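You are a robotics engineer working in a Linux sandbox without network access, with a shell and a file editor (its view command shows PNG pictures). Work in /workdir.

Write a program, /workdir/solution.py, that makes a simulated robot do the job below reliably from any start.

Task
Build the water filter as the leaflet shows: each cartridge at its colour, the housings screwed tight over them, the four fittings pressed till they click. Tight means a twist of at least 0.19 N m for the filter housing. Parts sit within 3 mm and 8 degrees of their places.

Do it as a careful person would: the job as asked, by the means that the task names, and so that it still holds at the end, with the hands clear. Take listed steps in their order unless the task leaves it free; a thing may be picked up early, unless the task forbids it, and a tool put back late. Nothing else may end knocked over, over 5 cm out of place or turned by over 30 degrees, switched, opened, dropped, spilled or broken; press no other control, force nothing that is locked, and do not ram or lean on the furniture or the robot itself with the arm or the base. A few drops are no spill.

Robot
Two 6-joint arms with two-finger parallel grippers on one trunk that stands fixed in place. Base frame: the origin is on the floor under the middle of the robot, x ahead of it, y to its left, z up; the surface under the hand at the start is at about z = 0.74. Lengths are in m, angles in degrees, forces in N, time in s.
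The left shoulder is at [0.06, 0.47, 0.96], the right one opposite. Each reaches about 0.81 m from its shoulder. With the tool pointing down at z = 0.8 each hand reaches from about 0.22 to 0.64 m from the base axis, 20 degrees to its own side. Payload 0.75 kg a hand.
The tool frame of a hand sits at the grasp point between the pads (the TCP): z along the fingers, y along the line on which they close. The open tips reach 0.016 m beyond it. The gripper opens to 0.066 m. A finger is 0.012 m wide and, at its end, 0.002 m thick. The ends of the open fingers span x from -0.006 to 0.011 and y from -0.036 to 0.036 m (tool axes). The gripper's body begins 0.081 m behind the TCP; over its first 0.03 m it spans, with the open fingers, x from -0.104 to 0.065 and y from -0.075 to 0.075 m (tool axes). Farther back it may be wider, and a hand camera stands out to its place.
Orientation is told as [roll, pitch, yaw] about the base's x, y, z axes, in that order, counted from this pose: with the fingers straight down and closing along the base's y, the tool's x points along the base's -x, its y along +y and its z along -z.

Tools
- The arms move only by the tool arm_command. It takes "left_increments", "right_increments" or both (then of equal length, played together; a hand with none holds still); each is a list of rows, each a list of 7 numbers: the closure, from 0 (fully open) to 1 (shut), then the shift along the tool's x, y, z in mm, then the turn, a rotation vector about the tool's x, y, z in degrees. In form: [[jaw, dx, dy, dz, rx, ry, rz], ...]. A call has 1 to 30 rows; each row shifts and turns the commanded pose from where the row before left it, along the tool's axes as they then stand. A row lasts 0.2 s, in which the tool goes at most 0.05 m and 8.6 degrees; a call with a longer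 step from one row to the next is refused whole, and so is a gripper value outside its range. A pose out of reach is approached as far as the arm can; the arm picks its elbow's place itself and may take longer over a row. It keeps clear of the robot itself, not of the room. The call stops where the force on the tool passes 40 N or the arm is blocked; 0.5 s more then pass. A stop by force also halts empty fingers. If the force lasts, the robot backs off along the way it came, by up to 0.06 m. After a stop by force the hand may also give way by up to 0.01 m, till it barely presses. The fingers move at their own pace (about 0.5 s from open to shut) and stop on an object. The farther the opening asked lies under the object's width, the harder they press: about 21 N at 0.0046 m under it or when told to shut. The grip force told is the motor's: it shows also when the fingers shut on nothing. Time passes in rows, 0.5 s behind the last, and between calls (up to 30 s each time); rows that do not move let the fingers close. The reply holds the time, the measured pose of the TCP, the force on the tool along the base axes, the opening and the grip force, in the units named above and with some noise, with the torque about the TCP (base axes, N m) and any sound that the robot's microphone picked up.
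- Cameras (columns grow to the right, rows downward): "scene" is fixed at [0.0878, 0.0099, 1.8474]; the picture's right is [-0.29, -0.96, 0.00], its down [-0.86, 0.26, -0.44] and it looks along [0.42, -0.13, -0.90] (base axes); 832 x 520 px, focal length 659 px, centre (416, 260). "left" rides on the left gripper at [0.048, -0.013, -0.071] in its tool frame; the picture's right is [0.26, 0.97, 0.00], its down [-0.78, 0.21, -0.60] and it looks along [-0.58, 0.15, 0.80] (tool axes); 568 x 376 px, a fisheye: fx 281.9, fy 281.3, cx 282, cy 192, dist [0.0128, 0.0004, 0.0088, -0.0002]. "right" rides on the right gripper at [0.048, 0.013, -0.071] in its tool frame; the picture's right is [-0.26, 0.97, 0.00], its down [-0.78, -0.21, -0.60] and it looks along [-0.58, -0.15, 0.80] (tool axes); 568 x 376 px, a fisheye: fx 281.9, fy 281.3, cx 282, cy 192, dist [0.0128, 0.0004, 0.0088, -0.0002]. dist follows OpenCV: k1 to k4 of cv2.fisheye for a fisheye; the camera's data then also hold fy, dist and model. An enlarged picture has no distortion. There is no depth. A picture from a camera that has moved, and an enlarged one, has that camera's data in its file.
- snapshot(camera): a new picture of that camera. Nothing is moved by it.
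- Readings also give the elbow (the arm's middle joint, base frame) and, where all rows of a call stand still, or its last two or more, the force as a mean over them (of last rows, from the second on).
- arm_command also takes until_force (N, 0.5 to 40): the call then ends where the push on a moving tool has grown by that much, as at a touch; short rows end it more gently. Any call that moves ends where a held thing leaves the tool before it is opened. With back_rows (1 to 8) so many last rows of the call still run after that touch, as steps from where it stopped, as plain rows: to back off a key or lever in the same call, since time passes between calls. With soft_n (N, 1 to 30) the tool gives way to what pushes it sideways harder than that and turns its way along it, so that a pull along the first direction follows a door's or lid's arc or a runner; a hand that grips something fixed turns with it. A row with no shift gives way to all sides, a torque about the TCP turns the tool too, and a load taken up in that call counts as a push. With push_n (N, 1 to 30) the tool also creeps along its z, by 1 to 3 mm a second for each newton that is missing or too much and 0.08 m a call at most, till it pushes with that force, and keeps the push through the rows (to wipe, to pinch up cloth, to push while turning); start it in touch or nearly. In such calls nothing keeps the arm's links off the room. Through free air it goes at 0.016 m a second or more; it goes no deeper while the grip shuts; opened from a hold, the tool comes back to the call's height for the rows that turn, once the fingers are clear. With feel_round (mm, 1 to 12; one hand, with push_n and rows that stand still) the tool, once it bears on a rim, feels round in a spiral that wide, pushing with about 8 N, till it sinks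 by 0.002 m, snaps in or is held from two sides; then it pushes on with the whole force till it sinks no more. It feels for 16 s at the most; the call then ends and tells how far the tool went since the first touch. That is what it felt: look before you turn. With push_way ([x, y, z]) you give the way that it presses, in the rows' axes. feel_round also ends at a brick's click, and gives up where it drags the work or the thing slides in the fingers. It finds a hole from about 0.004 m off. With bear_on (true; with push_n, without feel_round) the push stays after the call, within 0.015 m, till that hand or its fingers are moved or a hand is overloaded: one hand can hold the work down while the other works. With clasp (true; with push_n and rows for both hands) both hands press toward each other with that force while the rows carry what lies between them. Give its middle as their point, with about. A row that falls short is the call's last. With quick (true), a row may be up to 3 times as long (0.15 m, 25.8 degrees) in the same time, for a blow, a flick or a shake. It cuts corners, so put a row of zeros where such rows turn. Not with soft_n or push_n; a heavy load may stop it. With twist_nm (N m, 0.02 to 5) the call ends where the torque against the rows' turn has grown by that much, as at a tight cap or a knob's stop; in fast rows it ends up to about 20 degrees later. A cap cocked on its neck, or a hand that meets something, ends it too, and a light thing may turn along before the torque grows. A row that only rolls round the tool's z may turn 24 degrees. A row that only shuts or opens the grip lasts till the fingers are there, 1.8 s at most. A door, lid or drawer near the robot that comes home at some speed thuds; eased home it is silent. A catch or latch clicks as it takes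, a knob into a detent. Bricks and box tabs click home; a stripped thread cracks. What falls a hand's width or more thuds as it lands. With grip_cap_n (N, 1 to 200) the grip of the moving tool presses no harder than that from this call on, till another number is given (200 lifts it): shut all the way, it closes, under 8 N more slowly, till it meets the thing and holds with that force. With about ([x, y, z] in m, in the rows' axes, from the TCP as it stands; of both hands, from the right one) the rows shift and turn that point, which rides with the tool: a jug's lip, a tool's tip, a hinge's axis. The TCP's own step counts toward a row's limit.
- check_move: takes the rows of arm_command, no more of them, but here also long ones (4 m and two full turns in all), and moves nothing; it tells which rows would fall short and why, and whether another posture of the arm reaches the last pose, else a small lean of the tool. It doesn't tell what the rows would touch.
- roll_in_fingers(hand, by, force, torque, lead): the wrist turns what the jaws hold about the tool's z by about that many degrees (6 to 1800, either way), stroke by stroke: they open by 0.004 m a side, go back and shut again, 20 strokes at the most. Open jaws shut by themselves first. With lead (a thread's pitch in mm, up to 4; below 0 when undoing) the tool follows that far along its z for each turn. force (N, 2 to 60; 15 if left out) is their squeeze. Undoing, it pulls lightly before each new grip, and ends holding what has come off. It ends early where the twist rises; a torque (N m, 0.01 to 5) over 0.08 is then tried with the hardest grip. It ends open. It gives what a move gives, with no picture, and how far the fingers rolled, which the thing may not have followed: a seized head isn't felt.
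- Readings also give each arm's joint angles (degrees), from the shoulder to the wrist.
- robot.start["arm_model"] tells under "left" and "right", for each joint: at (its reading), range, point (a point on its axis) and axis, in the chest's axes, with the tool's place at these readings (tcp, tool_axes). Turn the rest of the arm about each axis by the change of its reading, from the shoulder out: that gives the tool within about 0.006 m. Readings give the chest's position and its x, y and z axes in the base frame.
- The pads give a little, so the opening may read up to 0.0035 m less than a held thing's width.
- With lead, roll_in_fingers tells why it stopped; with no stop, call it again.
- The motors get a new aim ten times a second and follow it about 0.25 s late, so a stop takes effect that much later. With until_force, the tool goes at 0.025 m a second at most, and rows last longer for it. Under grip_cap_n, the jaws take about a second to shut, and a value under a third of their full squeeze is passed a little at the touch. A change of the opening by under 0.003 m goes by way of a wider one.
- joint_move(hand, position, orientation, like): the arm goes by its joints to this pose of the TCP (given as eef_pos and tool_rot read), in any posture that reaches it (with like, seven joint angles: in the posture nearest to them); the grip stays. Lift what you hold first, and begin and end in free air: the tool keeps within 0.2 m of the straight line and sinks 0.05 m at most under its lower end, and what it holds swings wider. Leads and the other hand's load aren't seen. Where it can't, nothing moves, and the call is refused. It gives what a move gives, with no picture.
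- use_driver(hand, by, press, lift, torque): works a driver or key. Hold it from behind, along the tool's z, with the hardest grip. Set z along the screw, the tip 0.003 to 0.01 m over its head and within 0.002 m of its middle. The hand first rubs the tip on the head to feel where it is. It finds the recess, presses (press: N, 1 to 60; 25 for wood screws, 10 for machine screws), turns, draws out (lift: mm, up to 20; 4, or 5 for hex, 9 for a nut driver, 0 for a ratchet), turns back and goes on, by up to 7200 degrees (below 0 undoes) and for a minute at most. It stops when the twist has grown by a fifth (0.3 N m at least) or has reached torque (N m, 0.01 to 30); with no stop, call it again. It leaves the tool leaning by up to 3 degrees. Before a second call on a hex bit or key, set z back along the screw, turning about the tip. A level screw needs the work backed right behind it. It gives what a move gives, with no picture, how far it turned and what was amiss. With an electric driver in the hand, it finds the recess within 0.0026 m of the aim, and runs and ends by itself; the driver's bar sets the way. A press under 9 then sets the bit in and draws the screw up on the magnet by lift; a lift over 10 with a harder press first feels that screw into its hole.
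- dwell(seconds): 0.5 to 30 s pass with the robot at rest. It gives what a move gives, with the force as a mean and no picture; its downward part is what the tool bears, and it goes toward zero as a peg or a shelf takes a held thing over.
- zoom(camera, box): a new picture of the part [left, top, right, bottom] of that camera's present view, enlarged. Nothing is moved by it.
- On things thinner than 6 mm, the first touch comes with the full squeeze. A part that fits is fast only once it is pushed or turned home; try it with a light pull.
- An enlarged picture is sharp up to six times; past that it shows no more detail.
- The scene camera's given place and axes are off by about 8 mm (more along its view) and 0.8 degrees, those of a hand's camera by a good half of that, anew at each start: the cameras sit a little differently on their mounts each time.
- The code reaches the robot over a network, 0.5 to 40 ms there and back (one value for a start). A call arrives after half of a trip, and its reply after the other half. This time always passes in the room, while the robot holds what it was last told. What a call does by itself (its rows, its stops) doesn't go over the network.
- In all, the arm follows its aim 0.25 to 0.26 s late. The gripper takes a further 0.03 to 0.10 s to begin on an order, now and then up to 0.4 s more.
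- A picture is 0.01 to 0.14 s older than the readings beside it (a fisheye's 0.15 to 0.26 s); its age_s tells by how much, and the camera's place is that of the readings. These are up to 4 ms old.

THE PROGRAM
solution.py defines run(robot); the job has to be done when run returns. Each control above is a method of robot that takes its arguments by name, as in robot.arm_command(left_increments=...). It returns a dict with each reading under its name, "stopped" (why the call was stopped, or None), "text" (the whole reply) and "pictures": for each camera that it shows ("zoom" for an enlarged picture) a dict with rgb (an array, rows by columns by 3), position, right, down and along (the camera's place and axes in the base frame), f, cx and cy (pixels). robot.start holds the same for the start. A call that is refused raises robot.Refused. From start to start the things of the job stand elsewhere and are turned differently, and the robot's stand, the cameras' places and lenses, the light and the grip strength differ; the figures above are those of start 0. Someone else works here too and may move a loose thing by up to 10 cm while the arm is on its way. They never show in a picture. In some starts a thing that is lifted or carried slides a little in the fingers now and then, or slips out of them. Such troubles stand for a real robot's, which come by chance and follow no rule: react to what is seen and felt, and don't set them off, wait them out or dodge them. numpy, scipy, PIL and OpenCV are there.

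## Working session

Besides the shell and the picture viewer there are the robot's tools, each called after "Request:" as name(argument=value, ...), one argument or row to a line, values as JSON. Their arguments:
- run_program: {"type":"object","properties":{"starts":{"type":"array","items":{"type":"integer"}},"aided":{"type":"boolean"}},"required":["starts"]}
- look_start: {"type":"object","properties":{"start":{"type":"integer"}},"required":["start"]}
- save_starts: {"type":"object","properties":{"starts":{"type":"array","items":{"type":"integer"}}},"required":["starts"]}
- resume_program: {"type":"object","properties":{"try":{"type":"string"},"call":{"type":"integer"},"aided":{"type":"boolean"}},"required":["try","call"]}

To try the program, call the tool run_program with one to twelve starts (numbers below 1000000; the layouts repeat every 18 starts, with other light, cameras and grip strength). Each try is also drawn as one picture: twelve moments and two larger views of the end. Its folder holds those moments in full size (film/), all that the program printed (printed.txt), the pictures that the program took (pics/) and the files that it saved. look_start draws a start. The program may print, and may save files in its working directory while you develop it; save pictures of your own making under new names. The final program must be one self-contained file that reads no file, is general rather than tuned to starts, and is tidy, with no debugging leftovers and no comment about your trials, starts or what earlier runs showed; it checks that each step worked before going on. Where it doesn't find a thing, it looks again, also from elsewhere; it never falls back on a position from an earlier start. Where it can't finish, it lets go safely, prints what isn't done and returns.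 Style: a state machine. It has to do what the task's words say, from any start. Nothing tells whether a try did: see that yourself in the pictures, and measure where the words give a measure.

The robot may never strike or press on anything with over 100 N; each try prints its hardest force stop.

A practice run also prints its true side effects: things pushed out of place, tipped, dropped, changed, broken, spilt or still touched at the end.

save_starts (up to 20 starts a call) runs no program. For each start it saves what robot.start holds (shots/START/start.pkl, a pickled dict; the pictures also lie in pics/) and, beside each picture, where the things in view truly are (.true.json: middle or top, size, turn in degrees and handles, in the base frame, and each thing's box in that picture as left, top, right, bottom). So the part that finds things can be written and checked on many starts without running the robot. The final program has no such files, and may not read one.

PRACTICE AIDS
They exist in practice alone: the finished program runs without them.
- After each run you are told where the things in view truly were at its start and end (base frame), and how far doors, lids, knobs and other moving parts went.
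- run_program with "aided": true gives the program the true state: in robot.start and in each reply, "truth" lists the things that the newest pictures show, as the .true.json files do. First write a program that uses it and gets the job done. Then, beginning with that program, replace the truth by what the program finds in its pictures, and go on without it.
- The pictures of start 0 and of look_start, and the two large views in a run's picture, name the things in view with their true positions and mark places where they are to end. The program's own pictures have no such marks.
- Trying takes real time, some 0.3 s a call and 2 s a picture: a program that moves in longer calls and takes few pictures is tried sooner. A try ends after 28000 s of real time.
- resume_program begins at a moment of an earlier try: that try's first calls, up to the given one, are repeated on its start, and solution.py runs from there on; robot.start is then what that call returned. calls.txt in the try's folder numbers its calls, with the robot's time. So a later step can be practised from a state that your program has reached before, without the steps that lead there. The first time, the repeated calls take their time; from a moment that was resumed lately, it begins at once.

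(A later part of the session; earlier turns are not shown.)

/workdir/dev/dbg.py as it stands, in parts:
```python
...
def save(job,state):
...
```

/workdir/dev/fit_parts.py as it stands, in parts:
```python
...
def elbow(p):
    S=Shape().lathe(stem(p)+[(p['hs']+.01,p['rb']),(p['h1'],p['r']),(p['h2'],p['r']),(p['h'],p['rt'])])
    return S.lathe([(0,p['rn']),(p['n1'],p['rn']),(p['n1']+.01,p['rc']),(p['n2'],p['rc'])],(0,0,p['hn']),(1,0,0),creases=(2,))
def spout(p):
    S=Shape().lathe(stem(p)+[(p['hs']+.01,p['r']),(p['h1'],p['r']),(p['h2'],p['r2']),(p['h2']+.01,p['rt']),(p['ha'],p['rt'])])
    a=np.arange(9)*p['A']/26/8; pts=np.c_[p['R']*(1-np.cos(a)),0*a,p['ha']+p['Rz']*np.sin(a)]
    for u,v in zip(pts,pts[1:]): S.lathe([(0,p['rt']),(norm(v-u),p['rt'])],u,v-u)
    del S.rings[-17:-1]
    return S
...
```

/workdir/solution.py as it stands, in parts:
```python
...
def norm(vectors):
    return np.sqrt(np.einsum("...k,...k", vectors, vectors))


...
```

Request:
run_program(
  starts=[190,191,192,193,194,195,196,197,198,199,200,201],
)

```text
start 190: the program ran to its end; ended at 832 s after 590 calls; force stops 0; side effects: none; picture: runs/031_start190/film.png
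truly, at the start (base frame, m): filter base middle [0.475, -0.17, 0.778], turned -90.0 degrees; sediment cartridge middle [0.453, 0.022, 0.795], turned 92.0 degrees; carbon cartridge middle [0.543, 0.089, 0.795], turned -58.0 degrees; fine cartridge middle [0.645, -0.032, 0.786], turned 11.0 degrees; filter housing middle [0.412, -0.342, 0.804], turned 1.0 degrees; filter housing middle [0.48, -0.45, 0.804], turned -90.0 degrees; filter housing middle [0.647, -0.353, 0.795], turned -4.0 degrees; vent stopper middle [0.317, -0.048, 0.763], turned 176.0 degrees; tap knob middle [0.25, -0.122, 0.754], turned -17.0 degrees; inlet elbow middle [0.418, 0.075, 0.757], turned -88.0 degrees; spout middle [0.306, -0.302, 0.759], turned 150.0 degrees; folded teal t-shirt middle [0.373, -0.608, 0.771], turned -89.0 degrees; folded teal t-shirt middle [0.366, -0.603, 0.75], turned -91.0 degrees; yellow t-shirt middle [0.593, -0.595, 0.769], its own corners (two of the hem, then the upper outer ends) [[0.642, -0.615, 0.742], [0.576, -0.61, 0.741], [0.508, -0.615, 0.741], [0.659, -0.557, 0.741]], the middle of its top edge [0.539, -0.58, 0.762], 20% lying open; red long-sleeved top middle [0.5, 0.248, 0.768], its own corners (two of the hem, then the upper outer ends) [[0.513, 0.164, 0.744], [0.469, 0.173, 0.741], [0.427, 0.252, 0.755], [0.498, 0.308, 0.755]], the middle of its top edge [0.419, 0.269, 0.753], 15% lying open; water filter parts board middle [0.43, -0.17, 0.752], turned -90.0 degrees
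truly, at the end (base frame, m): filter base middle [0.474, -0.172, 0.778], turned -90.0 degrees; sediment cartridge middle [0.497, -0.086, 0.838], turned 83.0 degrees; carbon cartridge middle [0.497, -0.172, 0.838], turned -139.0 degrees; fine cartridge middle [0.497, -0.258, 0.838], turned 86.0 degrees; filter housing middle [0.498, -0.172, 0.839], turned 17.0 degrees; filter housing middle [0.498, -0.258, 0.839], turned -58.0 degrees; filter housing middle [0.497, -0.086, 0.839], turned 26.0 degrees; vent stopper middle [0.435, -0.129, 0.785], turned 117.0 degrees; tap knob middle [0.438, -0.215, 0.793], turned 119.0 degrees; inlet elbow middle [0.435, -0.06, 0.79], turned -89.0 degrees; spout middle [0.414, -0.276, 0.825], turned -91.0 degrees; folded teal t-shirt middle [0.373, -0.608, 0.771], turned -89.0 degrees; folded teal t-shirt middle [0.366, -0.603, 0.75], turned -91.0 degrees
Setback: the carbon cartridge slipped out of the fingers.
Setback: the housing slipped out of the fingers.
The filter is built.

start 191: the program ran to its end; ended at 863 s after 648 calls; force stops 0; side effects: none; picture: runs/031_start191/film.png
truly, at the start (base frame, m): filter base middle [0.44, -0.178, 0.778], turned -3.0 degrees; sediment cartridge middle [0.458, 0.072, 0.795], turned 104.0 degrees; carbon cartridge middle [0.576, 0.115, 0.795], turned 23.0 degrees; fine cartridge middle [0.683, 0.109, 0.786], turned -96.0 degrees; filter housing middle [0.499, -0.32, 0.804], turned 106.0 degrees; filter housing middle [0.53, -0.4, 0.804], turned -90.0 degrees; filter housing middle [0.71, -0.32, 0.767], turned -91.0 degrees; vent stopper middle [0.402, -0.017, 0.763], turned 3.0 degrees; tap knob middle [0.293, -0.308, 0.749], turned 107.0 degrees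; inlet elbow middle [0.333, -0.034, 0.757], turned -55.0 degrees; spout middle [0.627, -0.194, 0.753], turned -145.0 degrees; folded teal t-shirt middle [0.423, -0.558, 0.771], turned -89.0 degrees; folded teal t-shirt middle [0.416, -0.553, 0.75], turned -91.0 degrees; red long-sleeved top middle [0.55, 0.298, 0.768], its own corners (two of the hem, then the upper outer ends) [[0.563, 0.214, 0.744], [0.519, 0.223, 0.741], [0.477, 0.302, 0.755], [0.548, 0.358, 0.755]], the middle of its top edge [0.469, 0.319, 0.753], 15% lying open; yellow t-shirt middle [0.643, -0.545, 0.769], its own corners (two of the hem, then the upper outer ends) [[0.692, -0.565, 0.742], [0.626, -0.56, 0.741], [0.558, -0.565, 0.741], [0.709, -0.507, 0.741]], the middle of its top edge [0.589, -0.53, 0.762], 20% lying open; water filter parts board middle [0.48, -0.12, 0.752], turned -90.0 degrees
truly, at the end (base frame, m): filter base middle [0.439, -0.179, 0.778], turned -3.0 degrees; sediment cartridge middle [0.354, -0.149, 0.838], turned -34.0 degrees; carbon cartridge middle [0.44, -0.155, 0.838], turned -70.0 degrees; fine cartridge middle [0.527, -0.16, 0.838], turned -114.0 degrees; filter housing middle [0.526, -0.16, 0.839], turned 104.0 degrees; filter housing middle [0.44, -0.155, 0.839], turned -60.0 degrees; filter housing middle [0.354, -0.15, 0.839], turned 149.0 degrees; vent stopper middle [0.394, -0.214, 0.785], turned 45.0 degrees; tap knob middle [0.48, -0.217, 0.793], turned 43.0 degrees; inlet elbow middle [0.325, -0.21, 0.79], turned -2.0 degrees; spout middle [0.539, -0.245, 0.825], turned -4.0 degrees
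The filter is built.

start 192: the program ran to its end; ended at 1050 s after 730 calls; force stops 0; side effects: none; picture: runs/031_start192/film.png
truly, at the start (base frame, m): filter base middle [0.447, -0.155, 0.778], turned 15.0 degrees; sediment cartridge middle [0.426, 0.076, 0.795], turned 95.0 degrees; carbon cartridge middle [0.553, 0.167, 0.795], turned -33.0 degrees; fine cartridge middle [0.59, 0.033, 0.795], turned 141.0 degrees; filter housing middle [0.44, -0.3, 0.804], turned -123.0 degrees; filter housing middle [0.53, -0.4, 0.804], turned -90.0 degrees; filter housing middle [0.622, -0.339, 0.804], turned 148.0 degrees; vent stopper middle [0.401, 0.217, 0.754], turned 50.0 degrees; tap knob middle [0.635, -0.143, 0.758], turned 89.0 degrees; inlet elbow middle [0.317, 0.119, 0.756], turned -60.0 degrees; spout middle [0.631, -0.212, 0.759], turned -97.0 degrees; water filter parts board middle [0.48, -0.12, 0.752], turned -90.0 degrees; folded teal t-shirt middle [0.423, -0.558, 0.771], turned -89.0 degrees; folded teal t-shirt middle [0.417, -0.552, 0.75], turned -91.0 degrees; yellow t-shirt middle [0.644, -0.545, 0.769], its own corners (two of the hem, then the upper outer ends) [[0.692, -0.565, 0.742], [0.626, -0.559, 0.741], [0.558, -0.565, 0.741], [0.709, -0.507, 0.741]], the middle of its top edge [0.589, -0.53, 0.762], 20% lying open; red long-sleeved top middle [0.55, 0.298, 0.768], its own corners (two of the hem, then the upper outer ends) [[0.563, 0.214, 0.744], [0.519, 0.223, 0.741], [0.477, 0.302, 0.755], [0.548, 0.358, 0.755]], the middle of its top edge [0.469, 0.319, 0.753], 15% lying open
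truly, at the end (base frame, m): filter base middle [0.44, -0.161, 0.778], turned 15.0 degrees; sediment cartridge middle [0.351, -0.159, 0.838], turned 80.0 degrees; carbon cartridge middle [0.433, -0.137, 0.838], turned -137.0 degrees; fine cartridge middle [0.516, -0.116, 0.838], turned 96.0 degrees; filter housing middle [0.434, -0.138, 0.839], turned -108.0 degrees; filter housing middle [0.351, -0.16, 0.839], turned -56.0 degrees; filter housing middle [0.517, -0.116, 0.839], turned 177.0 degrees; vent stopper middle [0.408, -0.209, 0.785], turned 109.0 degrees; tap knob middle [0.491, -0.185, 0.793], turned 163.0 degrees; inlet elbow middle [0.341, -0.227, 0.79], turned 16.0 degrees; spout middle [0.556, -0.192, 0.825], turned 16.0 degrees
Setback: the sediment cartridge is not where it was.
Setback: the spout is not where it was.
The filter is built.

start 193: the program ran to its end; ended at 1099 s after 665 calls; force stops 0; side effects: none; picture: runs/031_start193/film.png
truly, at the start (base frame, m): filter base middle [0.531, -0.057, 0.778], turned 173.0 degrees; sediment cartridge middle [0.435, 0.126, 0.795], turned -105.0 degrees; carbon cartridge middle [0.53, 0.155, 0.795], turned -90.0 degrees; fine cartridge middle [0.622, 0.112, 0.795], turned -21.0 degrees; filter housing middle [0.473, -0.292, 0.804], turned 100.0 degrees; filter housing middle [0.495, -0.4, 0.804], turned 20.0 degrees; filter housing middle [0.588, -0.291, 0.804], turned 65.0 degrees; vent stopper middle [0.396, 0.182, 0.763], turned 121.0 degrees; tap knob middle [0.431, -0.202, 0.758], turned -158.0 degrees; inlet elbow middle [0.52, 0.086, 0.757], turned 91.0 degrees; spout middle [0.358, -0.07, 0.759], turned -111.0 degrees; water filter parts board middle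 [0.48, -0.12, 0.752], turned -90.0 degrees; folded teal t-shirt middle [0.423, -0.558, 0.771], turned -89.0 degrees; folded teal t-shirt middle [0.416, -0.553, 0.75], turned -91.0 degrees; red long-sleeved top middle [0.55, 0.298, 0.768], its own corners (two of the hem, then the upper outer ends) [[0.563, 0.214, 0.744], [0.519, 0.223, 0.741], [0.477, 0.302, 0.755], [0.548, 0.358, 0.755]], the middle of its top edge [0.469, 0.319, 0.753], 15% lying open; yellow t-shirt middle [0.643, -0.545, 0.769], its own corners (two of the hem, then the upper outer ends) [[0.692, -0.565, 0.742], [0.626, -0.56, 0.741], [0.558, -0.565, 0.741], [0.709, -0.507, 0.741]], the middle of its top edge [0.589, -0.53, 0.762], 20% lying open
truly, at the end (base frame, m): filter base middle [0.529, -0.062, 0.778], turned 172.0 degrees; sediment cartridge middle [0.611, -0.097, 0.838], turned -128.0 degrees; carbon cartridge middle [0.526, -0.085, 0.838], turned 38.0 degrees; fine cartridge middle [0.441, -0.073, 0.838], turned -44.0 degrees; filter housing middle [0.526, -0.085, 0.839], turned 107.0 degrees; filter housing middle [0.441, -0.074, 0.839], turned 58.0 degrees; filter housing middle [0.611, -0.097, 0.839], turned 88.0 degrees; vent stopper middle [0.577, -0.03, 0.785], turned -142.0 degrees; tap knob middle [0.491, -0.02, 0.793], turned -15.0 degrees; inlet elbow middle [0.645, -0.039, 0.79], turned 173.0 degrees; spout middle [0.434, 0.012, 0.825], turned 173.0 degrees
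The filter is built.

start 194: the program ran to its end; ended at 1163 s after 734 calls; force stops 0; side effects: none; picture: runs/031_start194/film.png
truly, at the start (base frame, m): filter base middle [0.575, -0.07, 0.778], turned -90.0 degrees; sediment cartridge middle [0.5, 0.099, 0.795], turned -20.0 degrees; carbon cartridge middle [0.537, 0.217, 0.795], turned 118.0 degrees; fine cartridge middle [0.685, 0.166, 0.795], turned -144.0 degrees; filter housing middle [0.503, -0.325, 0.804], turned -112.0 degrees; filter housing middle [0.639, -0.346, 0.804], turned -69.0 degrees; filter housing middle [0.694, -0.22, 0.804], turned 87.0 degrees; vent stopper middle [0.46, -0.134, 0.763], turned 17.0 degrees; tap knob middle [0.336, -0.085, 0.749], turned -95.0 degrees; inlet elbow middle [0.388, 0.059, 0.757], turned -9.0 degrees; spout middle [0.4, -0.057, 0.759], turned 91.0 degrees; water filter parts board middle [0.53, -0.07, 0.752], turned -90.0 degrees
truly, at the end (base frame, m): filter base middle [0.578, -0.072, 0.778], turned -91.0 degrees; sediment cartridge middle [0.603, 0.014, 0.838], turned 9.0 degrees; carbon cartridge middle [0.601, -0.072, 0.838], turned -48.0 degrees; fine cartridge middle [0.599, -0.158, 0.838], turned -78.0 degrees; filter housing middle [0.599, -0.158, 0.839], turned -114.0 degrees; filter housing middle [0.602, -0.072, 0.839], turned -40.0 degrees; filter housing middle [0.604, 0.014, 0.839], turned 86.0 degrees; vent stopper middle [0.541, -0.028, 0.785], turned -43.0 degrees; tap knob middle [0.54, -0.114, 0.793], turned -127.0 degrees; inlet elbow middle [0.542, 0.041, 0.79], turned -92.0 degrees; spout middle [0.515, -0.174, 0.825], turned -91.0 degrees
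Setback: the fingers missed the fine cartridge.
The filter is built.

start 195: the program ran to its end; ended at 1012 s after 690 calls; force stops 0; side effects: none; picture: runs/031_start195/film.png
truly, at the start (base frame, m): filter base middle [0.493, -0.122, 0.777], turned -2.0 degrees; sediment cartridge middle [0.433, -0.003, 0.795], turned -112.0 degrees; carbon cartridge middle [0.477, 0.115, 0.795], turned 98.0 degrees; fine cartridge middle [0.499, 0.054, 0.795], turned -34.0 degrees; filter housing middle [0.412, -0.337, 0.804], turned -58.0 degrees; filter housing middle [0.479, -0.447, 0.804], turned -89.0 degrees; filter housing middle [0.569, -0.248, 0.804], turned 33.0 degrees; vent stopper middle [0.626, 0.045, 0.754], turned -106.0 degrees; tap knob middle [0.297, -0.465, 0.758], turned -108.0 degrees; inlet elbow middle [0.287, -0.234, 0.757], turned -126.0 degrees; spout middle [0.259, -0.1, 0.753], turned 53.0 degrees; water filter parts board middle [0.423, -0.168, 0.752], turned -89.0 degrees; folded teal t-shirt middle [0.373, -0.608, 0.771], turned -89.0 degrees; folded teal t-shirt middle [0.367, -0.602, 0.75], turned -91.0 degrees; red long-sleeved top middle [0.5, 0.248, 0.768], its own corners (two of the hem, then the upper outer ends) [[0.513, 0.164, 0.744], [0.469, 0.173, 0.741], [0.427, 0.252, 0.755], [0.498, 0.308, 0.755]], the middle of its top edge [0.419, 0.269, 0.753], 15% lying open
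truly, at the end (base frame, m): filter base middle [0.494, -0.126, 0.777], turned -4.0 degrees; sediment cartridge middle [0.412, -0.097, 0.838], turned -129.0 degrees; carbon cartridge middle [0.497, -0.102, 0.836], turned 111.0 degrees; fine cartridge middle [0.583, -0.107, 0.835], turned -50.0 degrees; filter housing middle [0.583, -0.108, 0.836], turned 115.0 degrees; filter housing middle [0.411, -0.097, 0.838], turned -47.0 degrees; filter housing middle [0.497, -0.102, 0.837], turned 46.0 degrees; vent stopper middle [0.449, -0.162, 0.784], turned -174.0 degrees; tap knob middle [0.535, -0.165, 0.79], turned -168.0 degrees; inlet elbow middle [0.381, -0.157, 0.79], turned -3.0 degrees; spout middle [0.595, -0.193, 0.822], turned -3.0 degrees; folded teal t-shirt middle [0.373, -0.608, 0.771], turned -89.0 degrees; folded teal t-shirt middle [0.367, -0.602, 0.75], turned -91.0 degrees
Setback: the housing is not where it was.
Setback: the spout needs another grasp.
Setback: the spout does not sit in its place.
The filter is built.

start 196: the program ran to its end; ended at 715 s after 531 calls; force stops 0; side effects: none; picture: runs/031_start196/film.png
truly, at the start (base frame, m): filter base middle [0.377, -0.227, 0.778], turned 12.0 degrees; sediment cartridge middle [0.374, -0.062, 0.795], turned -23.0 degrees; carbon cartridge middle [0.482, 0.069, 0.795], turned -165.0 degrees; fine cartridge middle [0.545, -0.046, 0.795], turned -45.0 degrees; filter housing middle [0.396, -0.392, 0.804], turned -54.0 degrees; filter housing middle [0.48, -0.45, 0.804], turned -90.0 degrees; filter housing middle [0.576, -0.379, 0.804], turned -32.0 degrees; vent stopper middle [0.438, -0.013, 0.763], turned -135.0 degrees; tap knob middle [0.66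, -0.214, 0.749], turned -26.0 degrees; inlet elbow middle [0.586, 0.039, 0.757], turned 134.0 degrees; spout middle [0.312, -0.365, 0.763], turned 94.0 degrees; folded teal t-shirt middle [0.373, -0.608, 0.771], turned -89.0 degrees; folded teal t-shirt middle [0.366, -0.603, 0.75], turned -91.0 degrees; red long-sleeved top middle [0.5, 0.248, 0.768], its own corners (two of the hem, then the upper outer ends) [[0.513, 0.164, 0.744], [0.469, 0.173, 0.741], [0.427, 0.252, 0.755], [0.498, 0.308, 0.755]], the middle of its top edge [0.419, 0.269, 0.753], 15% lying open; water filter parts board middle [0.43, -0.17, 0.752], turned -90.0 degrees; yellow t-shirt middle [0.593, -0.595, 0.769], its own corners (two of the hem, then the upper outer ends) [[0.642, -0.615, 0.742], [0.576, -0.61, 0.741], [0.508, -0.615, 0.741], [0.659, -0.557, 0.741]], the middle of its top edge [0.539, -0.58, 0.762], 20% lying open
truly, at the end (base frame, m): filter base middle [0.377, -0.228, 0.778], turned 12.0 degrees; sediment cartridge middle [0.287, -0.221, 0.838], turned -27.0 degrees; carbon cartridge middle [0.372, -0.205, 0.838], turned 57.0 degrees; fine cartridge middle [0.456, -0.187, 0.838], turned -49.0 degrees; filter housing middle [0.456, -0.187, 0.839], turned -28.0 degrees; filter housing middle [0.287, -0.221, 0.839], turned -45.0 degrees; filter housing middle [0.372, -0.204, 0.839], turned -5.0 degrees; vent stopper middle [0.342, -0.274, 0.785], turned -79.0 degrees; tap knob middle [0.426, -0.255, 0.793], turned 90.0 degrees; inlet elbow middle [0.274, -0.287, 0.79], turned 11.0 degrees; spout middle [0.491, -0.266, 0.825], turned 14.0 degrees; folded teal t-shirt middle [0.373, -0.608, 0.771], turned -89.0 degrees; folded teal t-shirt middle [0.366, -0.603, 0.75],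 turned -91.0 degrees
Setback: the spout is not where it was.
The filter is built.

start 197: the program ran to its end; ended at 1303 s after 743 calls; force stops 0; side effects: none; picture: runs/031_start197/film.png
truly, at the start (base frame, m): filter base middle [0.525, -0.07, 0.778], turned -90.0 degrees; sediment cartridge middle [0.404, 0.085, 0.795], turned 170.0 degrees; carbon cartridge middle [0.528, 0.163, 0.795], turned -101.0 degrees; fine cartridge middle [0.605, 0.101, 0.795], turned -85.0 degrees; filter housing middle [0.47, -0.251, 0.804], turned -120.0 degrees; filter housing middle [0.557, -0.313, 0.804], turned -109.0 degrees; filter housing middle [0.706, -0.196, 0.767], turned -92.0 degrees; vent stopper middle [0.286, -0.095, 0.754], turned 154.0 degrees; tap knob middle [0.317, -0.031, 0.758], turned 58.0 degrees; inlet elbow middle [0.692, 0.15, 0.748], turned 122.0 degrees; spout middle [0.323, -0.144, 0.753], turned 62.0 degrees; folded teal t-shirt middle [0.423, -0.508, 0.771], turned -89.0 degrees; folded teal t-shirt middle [0.416, -0.503, 0.75], turned -91.0 degrees; water filter parts board middle [0.48, -0.07, 0.752], turned -90.0 degrees; yellow t-shirt middle [0.643, -0.495, 0.769], its own corners (two of the hem, then the upper outer ends) [[0.692, -0.515, 0.742], [0.626, -0.51, 0.741], [0.558, -0.515, 0.741], [0.709, -0.457, 0.741]], the middle of its top edge [0.589, -0.48, 0.762], 20% lying open; red long-sleeved top middle [0.55, 0.348, 0.768], its own corners (two of the hem, then the upper outer ends) [[0.563, 0.264, 0.744], [0.519, 0.273, 0.741], [0.477, 0.352, 0.755], [0.548, 0.408, 0.755]], the middle of its top edge [0.469, 0.369, 0.753], 15% lying open
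truly, at the end (base frame, m): filter base middle [0.52, -0.068, 0.778], turned -88.0 degrees; sediment cartridge middle [0.542, 0.018, 0.838], turned 155.0 degrees; carbon cartridge middle [0.544, -0.068, 0.838], turned -158.0 degrees; fine cartridge middle [0.547, -0.154, 0.838], turned -41.0 degrees; filter housing middle [0.544, -0.068, 0.839], turned -14.0 degrees; filter housing middle [0.542, 0.018, 0.839], turned 177.0 degrees; filter housing middle [0.547, -0.154, 0.839], turned -18.0 degrees; vent stopper middle [0.481, -0.026, 0.785], turned -99.0 degrees; tap knob middle [0.486, -0.112, 0.793], turned -1.0 degrees; inlet elbow middle [0.479, 0.043, 0.79], turned -89.0 degrees; spout middle [0.463, -0.174, 0.825], turned -89.0 degrees
Setback: the housing does not sit in its place.
The filter is built.

start 198: the program ran to its end; ended at 885 s after 611 calls; force stops 0; side effects: none; picture: runs/031_start198/film.png
truly, at the start (base frame, m): filter base middle [0.417, -0.107, 0.778], turned 19.0 degrees; sediment cartridge middle [0.359, 0.043, 0.795], turned -155.0 degrees; carbon cartridge middle [0.497, 0.166, 0.795], turned 13.0 degrees; fine cartridge middle [0.569, 0.124, 0.795], turned 23.0 degrees; filter housing middle [0.45, -0.27, 0.804], turned 97.0 degrees; filter housing middle [0.53, -0.4, 0.804], turned -90.0 degrees; filter housing middle [0.739, -0.334, 0.795], turned 111.0 degrees; vent stopper middle [0.296, 0.081, 0.754], turned -150.0 degrees; tap knob middle [0.528, -0.297, 0.758], turned -172.0 degrees; inlet elbow middle [0.651, 0.13, 0.757], turned -102.0 degrees; spout middle [0.365, -0.356, 0.759], turned 12.0 degrees; water filter parts board middle [0.48, -0.12, 0.752], turned -90.0 degrees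; folded teal t-shirt middle [0.423, -0.558, 0.771], turned -89.0 degrees; folded teal t-shirt middle [0.417, -0.552, 0.75], turned -91.0 degrees; red long-sleeved top middle [0.55, 0.298, 0.768], its own corners (two of the hem, then the upper outer ends) [[0.563, 0.214, 0.744], [0.519, 0.223, 0.741], [0.477, 0.302, 0.755], [0.548, 0.358, 0.755]], the middle of its top edge [0.469, 0.319, 0.753], 15% lying open
truly, at the end (base frame, m): filter base middle [0.419, -0.108, 0.778], turned 17.0 degrees; sediment cartridge middle [0.33, -0.11, 0.838], turned -153.0 degrees; carbon cartridge middle [0.412, -0.085, 0.838], turned -15.0 degrees; fine cartridge middle [0.494, -0.059, 0.838], turned -7.0 degrees; filter housing middle [0.412, -0.085, 0.839], turned 114.0 degrees; filter housing middle [0.494, -0.059, 0.839], turned -73.0 degrees; filter housing middle [0.33, -0.11, 0.839], turned 175.0 degrees; vent stopper middle [0.389, -0.157, 0.785], turned -118.0 degrees; tap knob middle [0.471, -0.129, 0.793], turned -92.0 degrees; inlet elbow middle [0.323, -0.177, 0.79], turned 16.0 degrees; spout middle [0.537, -0.134, 0.825], turned 18.0 degrees
The filter is built.

start 199: the program ran to its end; ended at 1111 s after 751 calls; force stops 0; side effects: none; picture: runs/031_start199/film.png
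truly, at the start (base frame, m): filter base middle [0.417, -0.167, 0.778], turned -93.0 degrees; sediment cartridge middle [0.466, 0.047, 0.795], turned 127.0 degrees; carbon cartridge middle [0.536, 0.116, 0.795], turned 166.0 degrees; fine cartridge middle [0.682, 0.093, 0.795], turned 148.0 degrees; filter housing middle [0.5, -0.399, 0.804], turned -31.0 degrees; filter housing middle [0.58, -0.45, 0.804], turned -90.0 degrees; filter housing middle [0.775, -0.301, 0.767], turned -87.0 degrees; vent stopper middle [0.426, 0.123, 0.763], turned 48.0 degrees; tap knob middle [0.335, -0.368, 0.749], turned 53.0 degrees; inlet elbow middle [0.58, 0.043, 0.757], turned 29.0 degrees; spout middle [0.513, -0.173, 0.759], turned -90.0 degrees; folded teal t-shirt middle [0.473, -0.608, 0.771], turned -89.0 degrees; folded teal t-shirt middle [0.466, -0.603, 0.75], turned -91.0 degrees; water filter parts board middle [0.53, -0.17, 0.752], turned -90.0 degrees; red long-sleeved top middle [0.6, 0.248, 0.768], its own corners (two of the hem, then the upper outer ends) [[0.613, 0.164, 0.744], [0.569, 0.173, 0.741], [0.527, 0.252, 0.755], [0.598, 0.308, 0.755]], the middle of its top edge [0.519, 0.269, 0.753], 15% lying open
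truly, at the end (base frame, m): filter base middle [0.421, -0.17, 0.778], turned -93.0 degrees; sediment cartridge middle [0.45, -0.086, 0.838], turned 109.0 degrees; carbon cartridge middle [0.444, -0.171, 0.838], turned -122.0 degrees; fine cartridge middle [0.439, -0.257, 0.838], turned 116.0 degrees; filter housing middle [0.445, -0.171, 0.839], turned 0.0 degrees; filter housing middle [0.45, -0.085, 0.839], turned -48.0 degrees; filter housing middle [0.44, -0.257, 0.839], turned 61.0 degrees; vent stopper middle [0.385, -0.125, 0.785], turned 109.0 degrees; tap knob middle [0.382, -0.211, 0.793], turned -160.0 degrees; inlet elbow middle [0.389, -0.056, 0.79], turned -93.0 degrees; spout middle [0.355, -0.269, 0.825], turned -96.0 degrees
Setback: the arm was stopped on its way.
Setback: the housing slipped out of the fingers.
Setback: the inlet elbow does not sit in its place.
Setback: the spout slipped out of the fingers.
Setback: the arm was stopped on its way.
Setback: the spout does not sit in its place.
Setback: the spout does not sit in its place.
The filter is built.

start 200: the program ran to its end; ended at 1014 s after 661 calls; force stops 0; side effects: none; picture: runs/031_start200/film.png
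truly, at the start (base frame, m): filter base middle [0.595, -0.221, 0.777], turned -29.0 degrees; sediment cartridge middle [0.467, 0.021, 0.795], turned 73.0 degrees; carbon cartridge middle [0.559, 0.057, 0.795], turned 145.0 degrees; fine cartridge middle [0.644, 0.011, 0.795], turned -66.0 degrees; filter housing middle [0.493, -0.4, 0.804], turned -155.0 degrees; filter housing middle [0.53, -0.5, 0.804], turned -90.0 degrees; filter housing middle [0.645, -0.398, 0.804], turned -37.0 degrees; vent stopper middle [0.302, -0.297, 0.754], turned -177.0 degrees; tap knob middle [0.287, -0.108, 0.749], turned -80.0 degrees; inlet elbow middle [0.298, 0.117, 0.748], turned -101.0 degrees; spout middle [0.352, -0.15, 0.759], turned -48.0 degrees; water filter parts board middle [0.48, -0.22, 0.752], turned -90.0 degrees; red long-sleeved top middle [0.55, 0.198, 0.768], its own corners (two of the hem, then the upper outer ends) [[0.563, 0.114, 0.744], [0.519, 0.123, 0.741], [0.477, 0.202, 0.755], [0.548, 0.258, 0.755]], the middle of its top edge [0.469, 0.219, 0.753], 15% lying open; folded teal t-shirt middle [0.423, -0.658, 0.771], turned -89.0 degrees; folded teal t-shirt middle [0.417, -0.652, 0.75], turned -91.0 degrees; yellow t-shirt middle [0.644, -0.645, 0.769], its own corners (two of the hem, then the upper outer ends) [[0.692, -0.665, 0.742], [0.626, -0.659, 0.741], [0.558, -0.665, 0.741], [0.709, -0.607, 0.741]], the middle of its top edge [0.589, -0.63, 0.762], 20% lying open
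truly, at the end (base frame, m): filter base middle [0.604, -0.219, 0.777], turned -27.0 degrees; sediment cartridge middle [0.541, -0.158, 0.838], turned 60.0 degrees; carbon cartridge middle [0.617, -0.198, 0.836], turned 147.0 degrees; fine cartridge middle [0.693, -0.237, 0.834], turned -64.0 degrees; filter housing middle [0.54, -0.158, 0.838], turned -138.0 degrees; filter housing middle [0.617, -0.198, 0.836], turned -57.0 degrees; filter housing middle [0.693, -0.238, 0.834], turned -20.0 degrees; vent stopper middle [0.548, -0.233, 0.784], turned -150.0 degrees; tap knob middle [0.626, -0.271, 0.79], turned 178.0 degrees; inlet elbow middle [0.487, -0.201, 0.791], turned -26.0 degrees; spout middle [0.67, -0.32, 0.822], turned -27.0 degrees; folded teal t-shirt middle [0.423, -0.658, 0.771], turned -89.0 degrees; folded teal t-shirt middle [0.417, -0.652, 0.75], turned -91.0 degrees
The filter is built.

start 201: the program ran to its end; ended at 1421 s after 860 calls; force stops 0; side effects: none; picture: runs/031_start201/film.png
truly, at the start (base frame, m): filter base middle [0.593, -0.02, 0.777], turned -24.0 degrees; sediment cartridge middle [0.424, 0.171, 0.795], turned -77.0 degrees; carbon cartridge middle [0.549, 0.201, 0.795], turned -70.0 degrees; fine cartridge middle [0.626, 0.185, 0.795], turned -81.0 degrees; filter housing middle [0.47, -0.27, 0.804], turned -90.0 degrees; filter housing middle [0.53, -0.35, 0.804], turned -90.0 degrees; filter housing middle [0.638, -0.186, 0.804], turned -117.0 degrees; vent stopper middle [0.29, -0.075, 0.754], turned -67.0 degrees; tap knob middle [0.342, -0.07, 0.758], turned -157.0 degrees; inlet elbow middle [0.301, -0.144, 0.753], turned 173.0 degrees; spout middle [0.547, -0.279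, 0.759], turned 21.0 degrees; water filter parts board middle [0.48, -0.07, 0.752], turned -90.0 degrees; folded teal t-shirt middle [0.423, -0.508, 0.771], turned -89.0 degrees; folded teal t-shirt middle [0.416, -0.503, 0.75], turned -91.0 degrees; red long-sleeved top middle [0.55, 0.348, 0.768], its own corners (two of the hem, then the upper outer ends) [[0.563, 0.264, 0.744], [0.519, 0.273, 0.741], [0.477, 0.352, 0.755], [0.548, 0.408, 0.755]], the middle of its top edge [0.469, 0.369, 0.753], 15% lying open
truly, at the end (base frame, m): filter base middle [0.591, -0.027, 0.777], turned -29.0 degrees; sediment cartridge middle [0.529, 0.036, 0.838], turned -62.0 degrees; carbon cartridge middle [0.604, -0.006, 0.836], turned -100.0 degrees; fine cartridge middle [0.68, -0.047, 0.834], turned -149.0 degrees; filter housing middle [0.604, -0.006, 0.837], turned 121.0 degrees; filter housing middle [0.529, 0.036, 0.838], turned -14.0 degrees; filter housing middle [0.679, -0.048, 0.835], turned -126.0 degrees; vent stopper middle [0.535, -0.039, 0.784], turned 17.0 degrees; tap knob middle [0.611, -0.079, 0.79], turned 76.0 degrees; inlet elbow middle [0.475, -0.006, 0.791], turned -28.0 degrees; spout middle [0.654, -0.13, 0.822], turned -29.0 degrees
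Setback: the inlet elbow is not where it was.
Setback: the fine cartridge slipped out of the fingers.
Setback: the arm was stopped on its way.
The filter is built.
```

```bash
cd /workdir; cmp solution.py dev/final_031.py && echo same; python3 - <<'EOF'
import numpy as np
# start base (x,y,yaw); end base; sed, carbon, fine, housings x3, stopper, knob, elbow(+yaw), spout(+yaw): copied from the run's reply
D={190:((.475,-.17,-90),(.474,-.172,-90),[(.497,-.086),(.497,-.172),(.497,-.258)],[(.497,-.086),(.498,-.172),(.498,-.258)],[(.435,-.129),(.438,-.215),(.435,-.06),(.414,-.276)],(-89,-91)),
191:((.44,-.178,-3),(.439,-.179,-3),[(.354,-.149),(.44,-.155),(.527,-.16)],[(.354,-.15),(.44,-.155),(.526,-.16)],[(.394,-.214),(.48,-.217),(.325,-.21),(.539,-.245)],(-2,-4)),
192:((.447,-.155,15),(.44,-.161,15),[(.351,-.159),(.433,-.137),(.516,-.116)],[(.351,-.16),(.434,-.138),(.517,-.116)],[(.408,-.209),(.491,-.185),(.341,-.227),(.556,-.192)],(16,16)),
193:((.531,-.057,173),(.529,-.062,172),[(.611,-.097),(.526,-.085),(.441,-.073)],[(.611,-.097),(.526,-.085),(.441,-.074)],[(.577,-.03),(.491,-.02),(.645,-.039),(.434,.012)],(173,173)),
194:((.575,-.07,-90),(.578,-.072,-91),[(.603,.014),(.601,-.072),(.599,-.158)],[(.604,.014),(.602,-.072),(.599,-.158)],[(.541,-.028),(.54,-.114),(.542,.041),(.515,-.174)],(-92,-91)),
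195:((.493,-.122,-2),(.494,-.126,-4),[(.412,-.097),(.497,-.102),(.583,-.107)],[(.411,-.097),(.497,-.102),(.583,-.108)],[(.449,-.162),(.535,-.165),(.381,-.157),(.595,-.193)],(-3,-3)),
196:((.377,-.227,12),(.377,-.228,12),[(.287,-.221),(.372,-.205),(.456,-.187)],[(.287,-.221),(.372,-.204),(.456,-.187)],[(.342,-.274),(.426,-.255),(.274,-.287),(.491,-.266)],(11,14)),
197:((.525,-.07,-90),(.52,-.068,-88),[(.542,.018),(.544,-.068),(.547,-.154)],[(.542,.018),(.544,-.068),(.547,-.154)],[(.481,-.026),(.486,-.112),(.479,.043),(.463,-.174)],(-89,-89)),
198:((.417,-.107,19),(.419,-.108,17),[(.33,-.11),(.412,-.085),(.494,-.059)],[(.33,-.11),(.412,-.085),(.494,-.059)],[(.389,-.157),(.471,-.129),(.323,-.177),(.537,-.134)],(16,18)),
199:((.417,-.167,-93),(.421,-.17,-93),[(.45,-.086),(.444,-.171),(.439,-.257)],[(.45,-.085),(.445,-.171),(.44,-.257)],[(.385,-.125),(.382,-.211),(.389,-.056),(.355,-.269)],(-93,-96)),
200:((.595,-.221,-29),(.604,-.219,-27),[(.541,-.158),(.617,-.198),(.693,-.237)],[(.54,-.158),(.617,-.198),(.693,-.238)],[(.548,-.233),(.626,-.271),(.487,-.201),(.67,-.32)],(-26,-27)),
201:((.593,-.02,-24),(.591,-.027,-29),[(.529,.036),(.604,-.006),(.68,-.047)],[(.529,.036),(.604,-.006),(.679,-.048)],[(.535,-.039),(.611,-.079),(.475,-.006),(.654,-.13)],(-28,-29))}
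L={}
for n,(s,e,c,h,f,y) in D.items():
    a=np.radians(e[2]); R=np.array([[np.cos(a),-np.sin(a)],[np.sin(a),np.cos(a)]]); L[n]=(np.array(c+h+f)-e[:2])@R*1e3
M=np.median(list(L.values()),0); print(M.round().tolist())
for n,(s,e,c,h,f,y) in D.items(): print(n,'max dev mm %.1f'%np.linalg.norm(L[n]-M,axis=1).max(),'yaw off',[v-e[2] for v in y],'base moved mm %.0f, deg %d'%(1e3*np.hypot(e[0]-s[0],e[1]-s[1]),e[2]-s[2]))
from PIL import Image
im=Image.new('RGB',(1920,1200))
for k,n in enumerate(range(190,202)): im.paste(Image.open(f'runs/031_start{n}/film.png').crop((0,600,640,1000)).resize((480,400)),(k%4*480,k//4*400))
im.save('pics/a.png')
EOF
head -3 runs/031_start199/calls.txt | cut -c1-200; for s in $(seq 190 201); do echo "$s: $(grep -ciE 'stop|block|left the tool|thud' runs/031_start$s/calls.txt)"; done; grep -iE "stop|block|left the tool|thud" runs/031_start{190,199,201}/calls.txt | cut -c1-220 | head -20
```

```text
same
[[-86.0, 25.0], [-0.0, 24.0], [86.0, 24.0], [-86.0, 25.0], [0.0, 24.0], [86.0, 24.0], [-43.0, -38.0], [43.0, -36.0], [-112.0, -38.0], [104.0, -60.0]]
190 max dev mm 1.8 yaw off [1, -1] base moved mm 2, deg 0
191 max dev mm 1.2 yaw off [1, -1] base moved mm 1, deg 0
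192 max dev mm 1.1 yaw off [1, 1] base moved mm 9, deg 0
193 max dev mm 1.6 yaw off [1, 1] base moved mm 5, deg -1
194 max dev mm 1.5 yaw off [-1, 0] base moved mm 4, deg -1
195 max dev mm 2.3 yaw off [1, 1] base moved mm 4, deg -2
196 max dev mm 1.8 yaw off [-1, 2] base moved mm 1, deg 0
197 max dev mm 0.9 yaw off [-1, -1] base moved mm 5, deg 2
198 max dev mm 1.4 yaw off [-1, 1] base moved mm 2, deg -2
199 max dev mm 1.8 yaw off [0, -3] base moved mm 5, deg 0
200 max dev mm 2.2 yaw off [1, 0] base moved mm 9, deg 2
201 max dev mm 2.4 yaw off [1, 0] base moved mm 7, deg -5
1 5.2 s joint_move
2 8.1 s arm_command
3 8.8 s joint_move
190: 0
191: 0
192: 0
193: 0
194: 0
195: 0
196: 0
197: 0
198: 0
199: 0
200: 0
201: 0
```

View /workdir/pics/a.png

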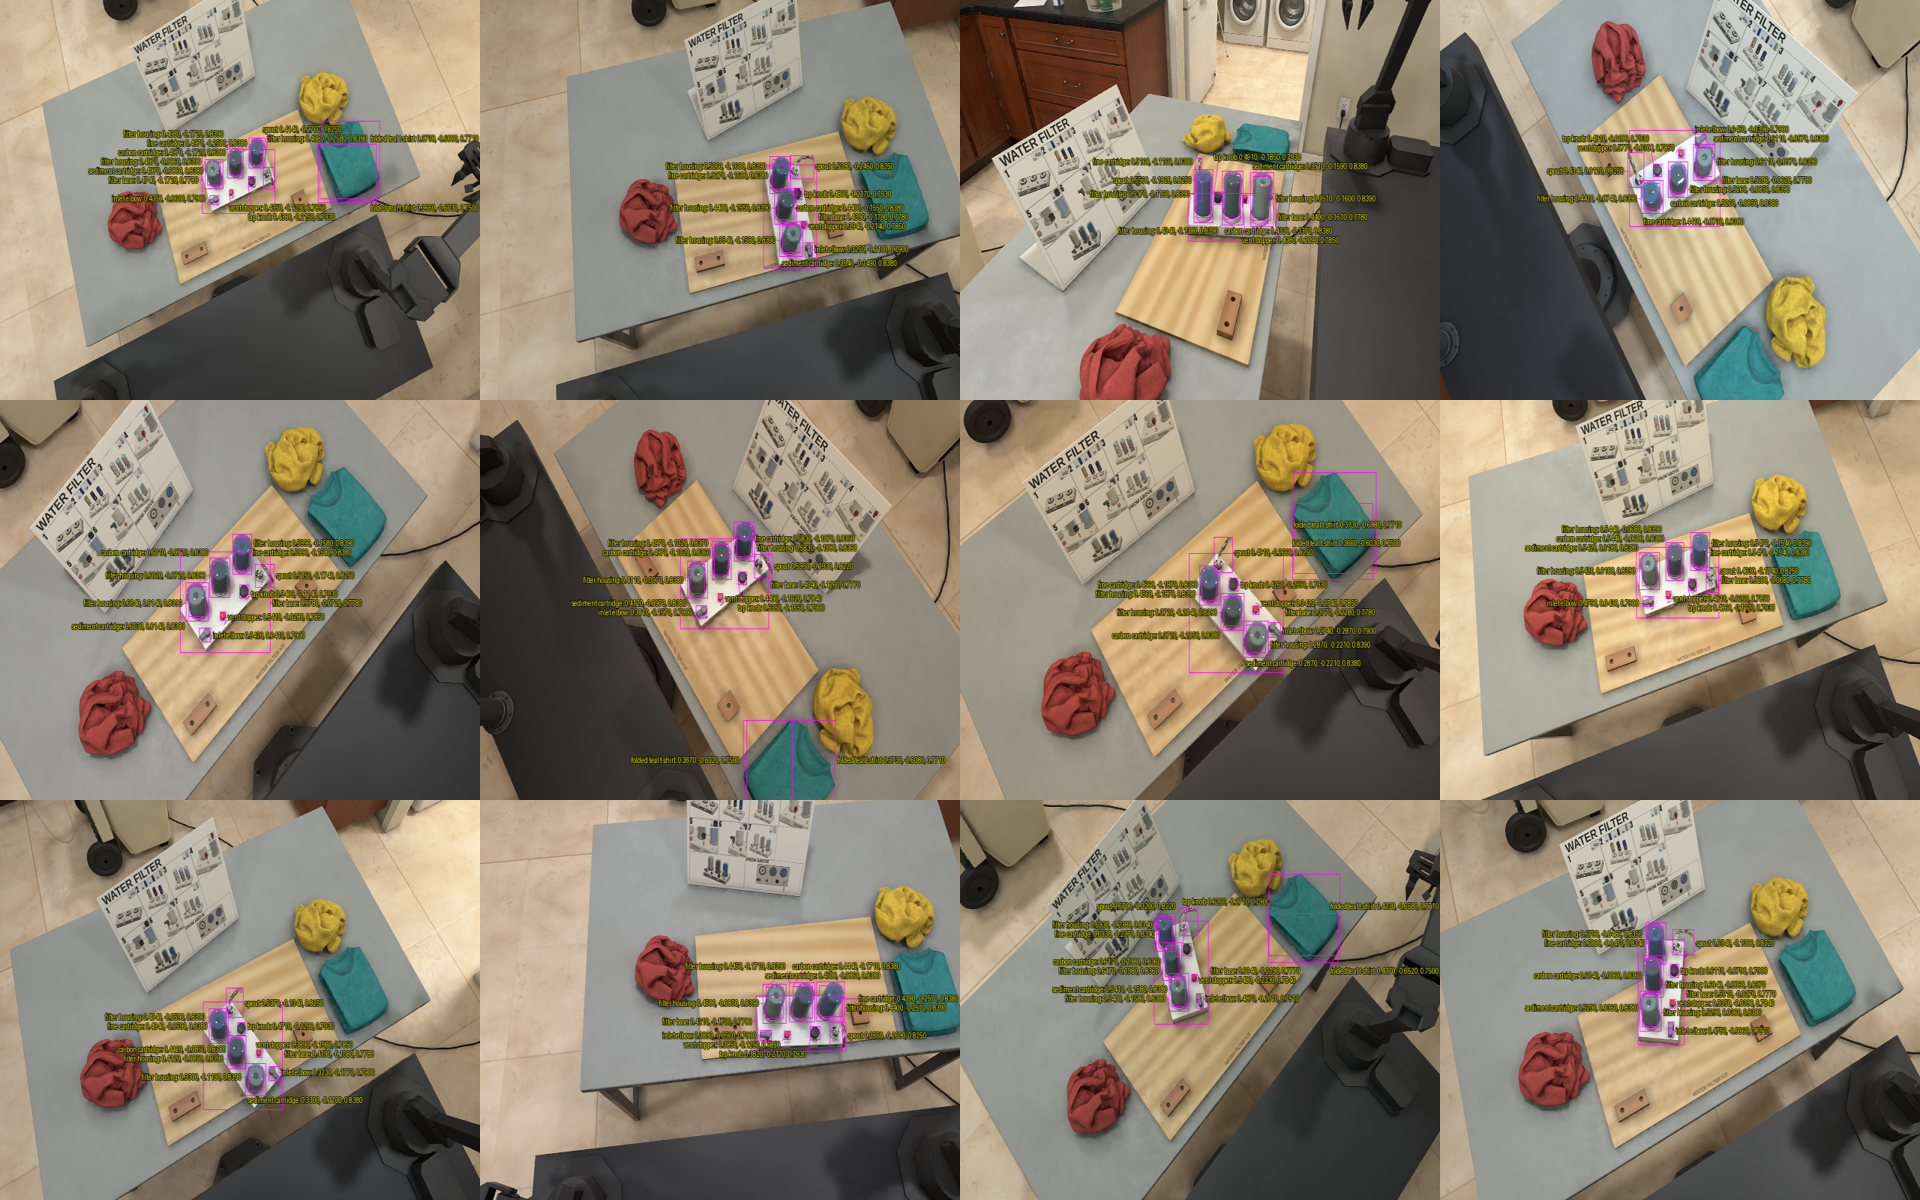

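View /workdir/runs/031_start199/film.png

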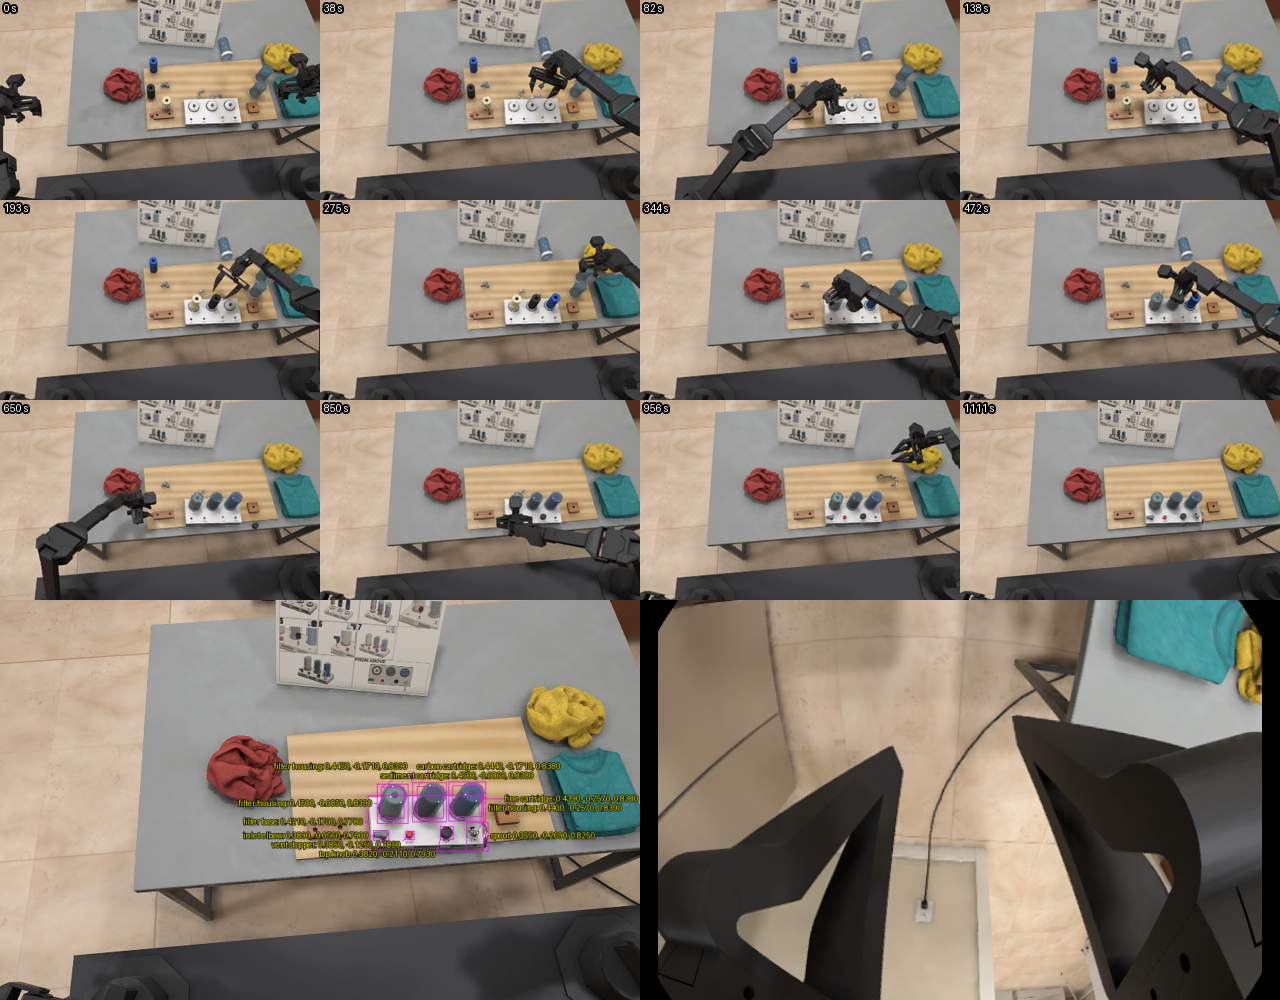

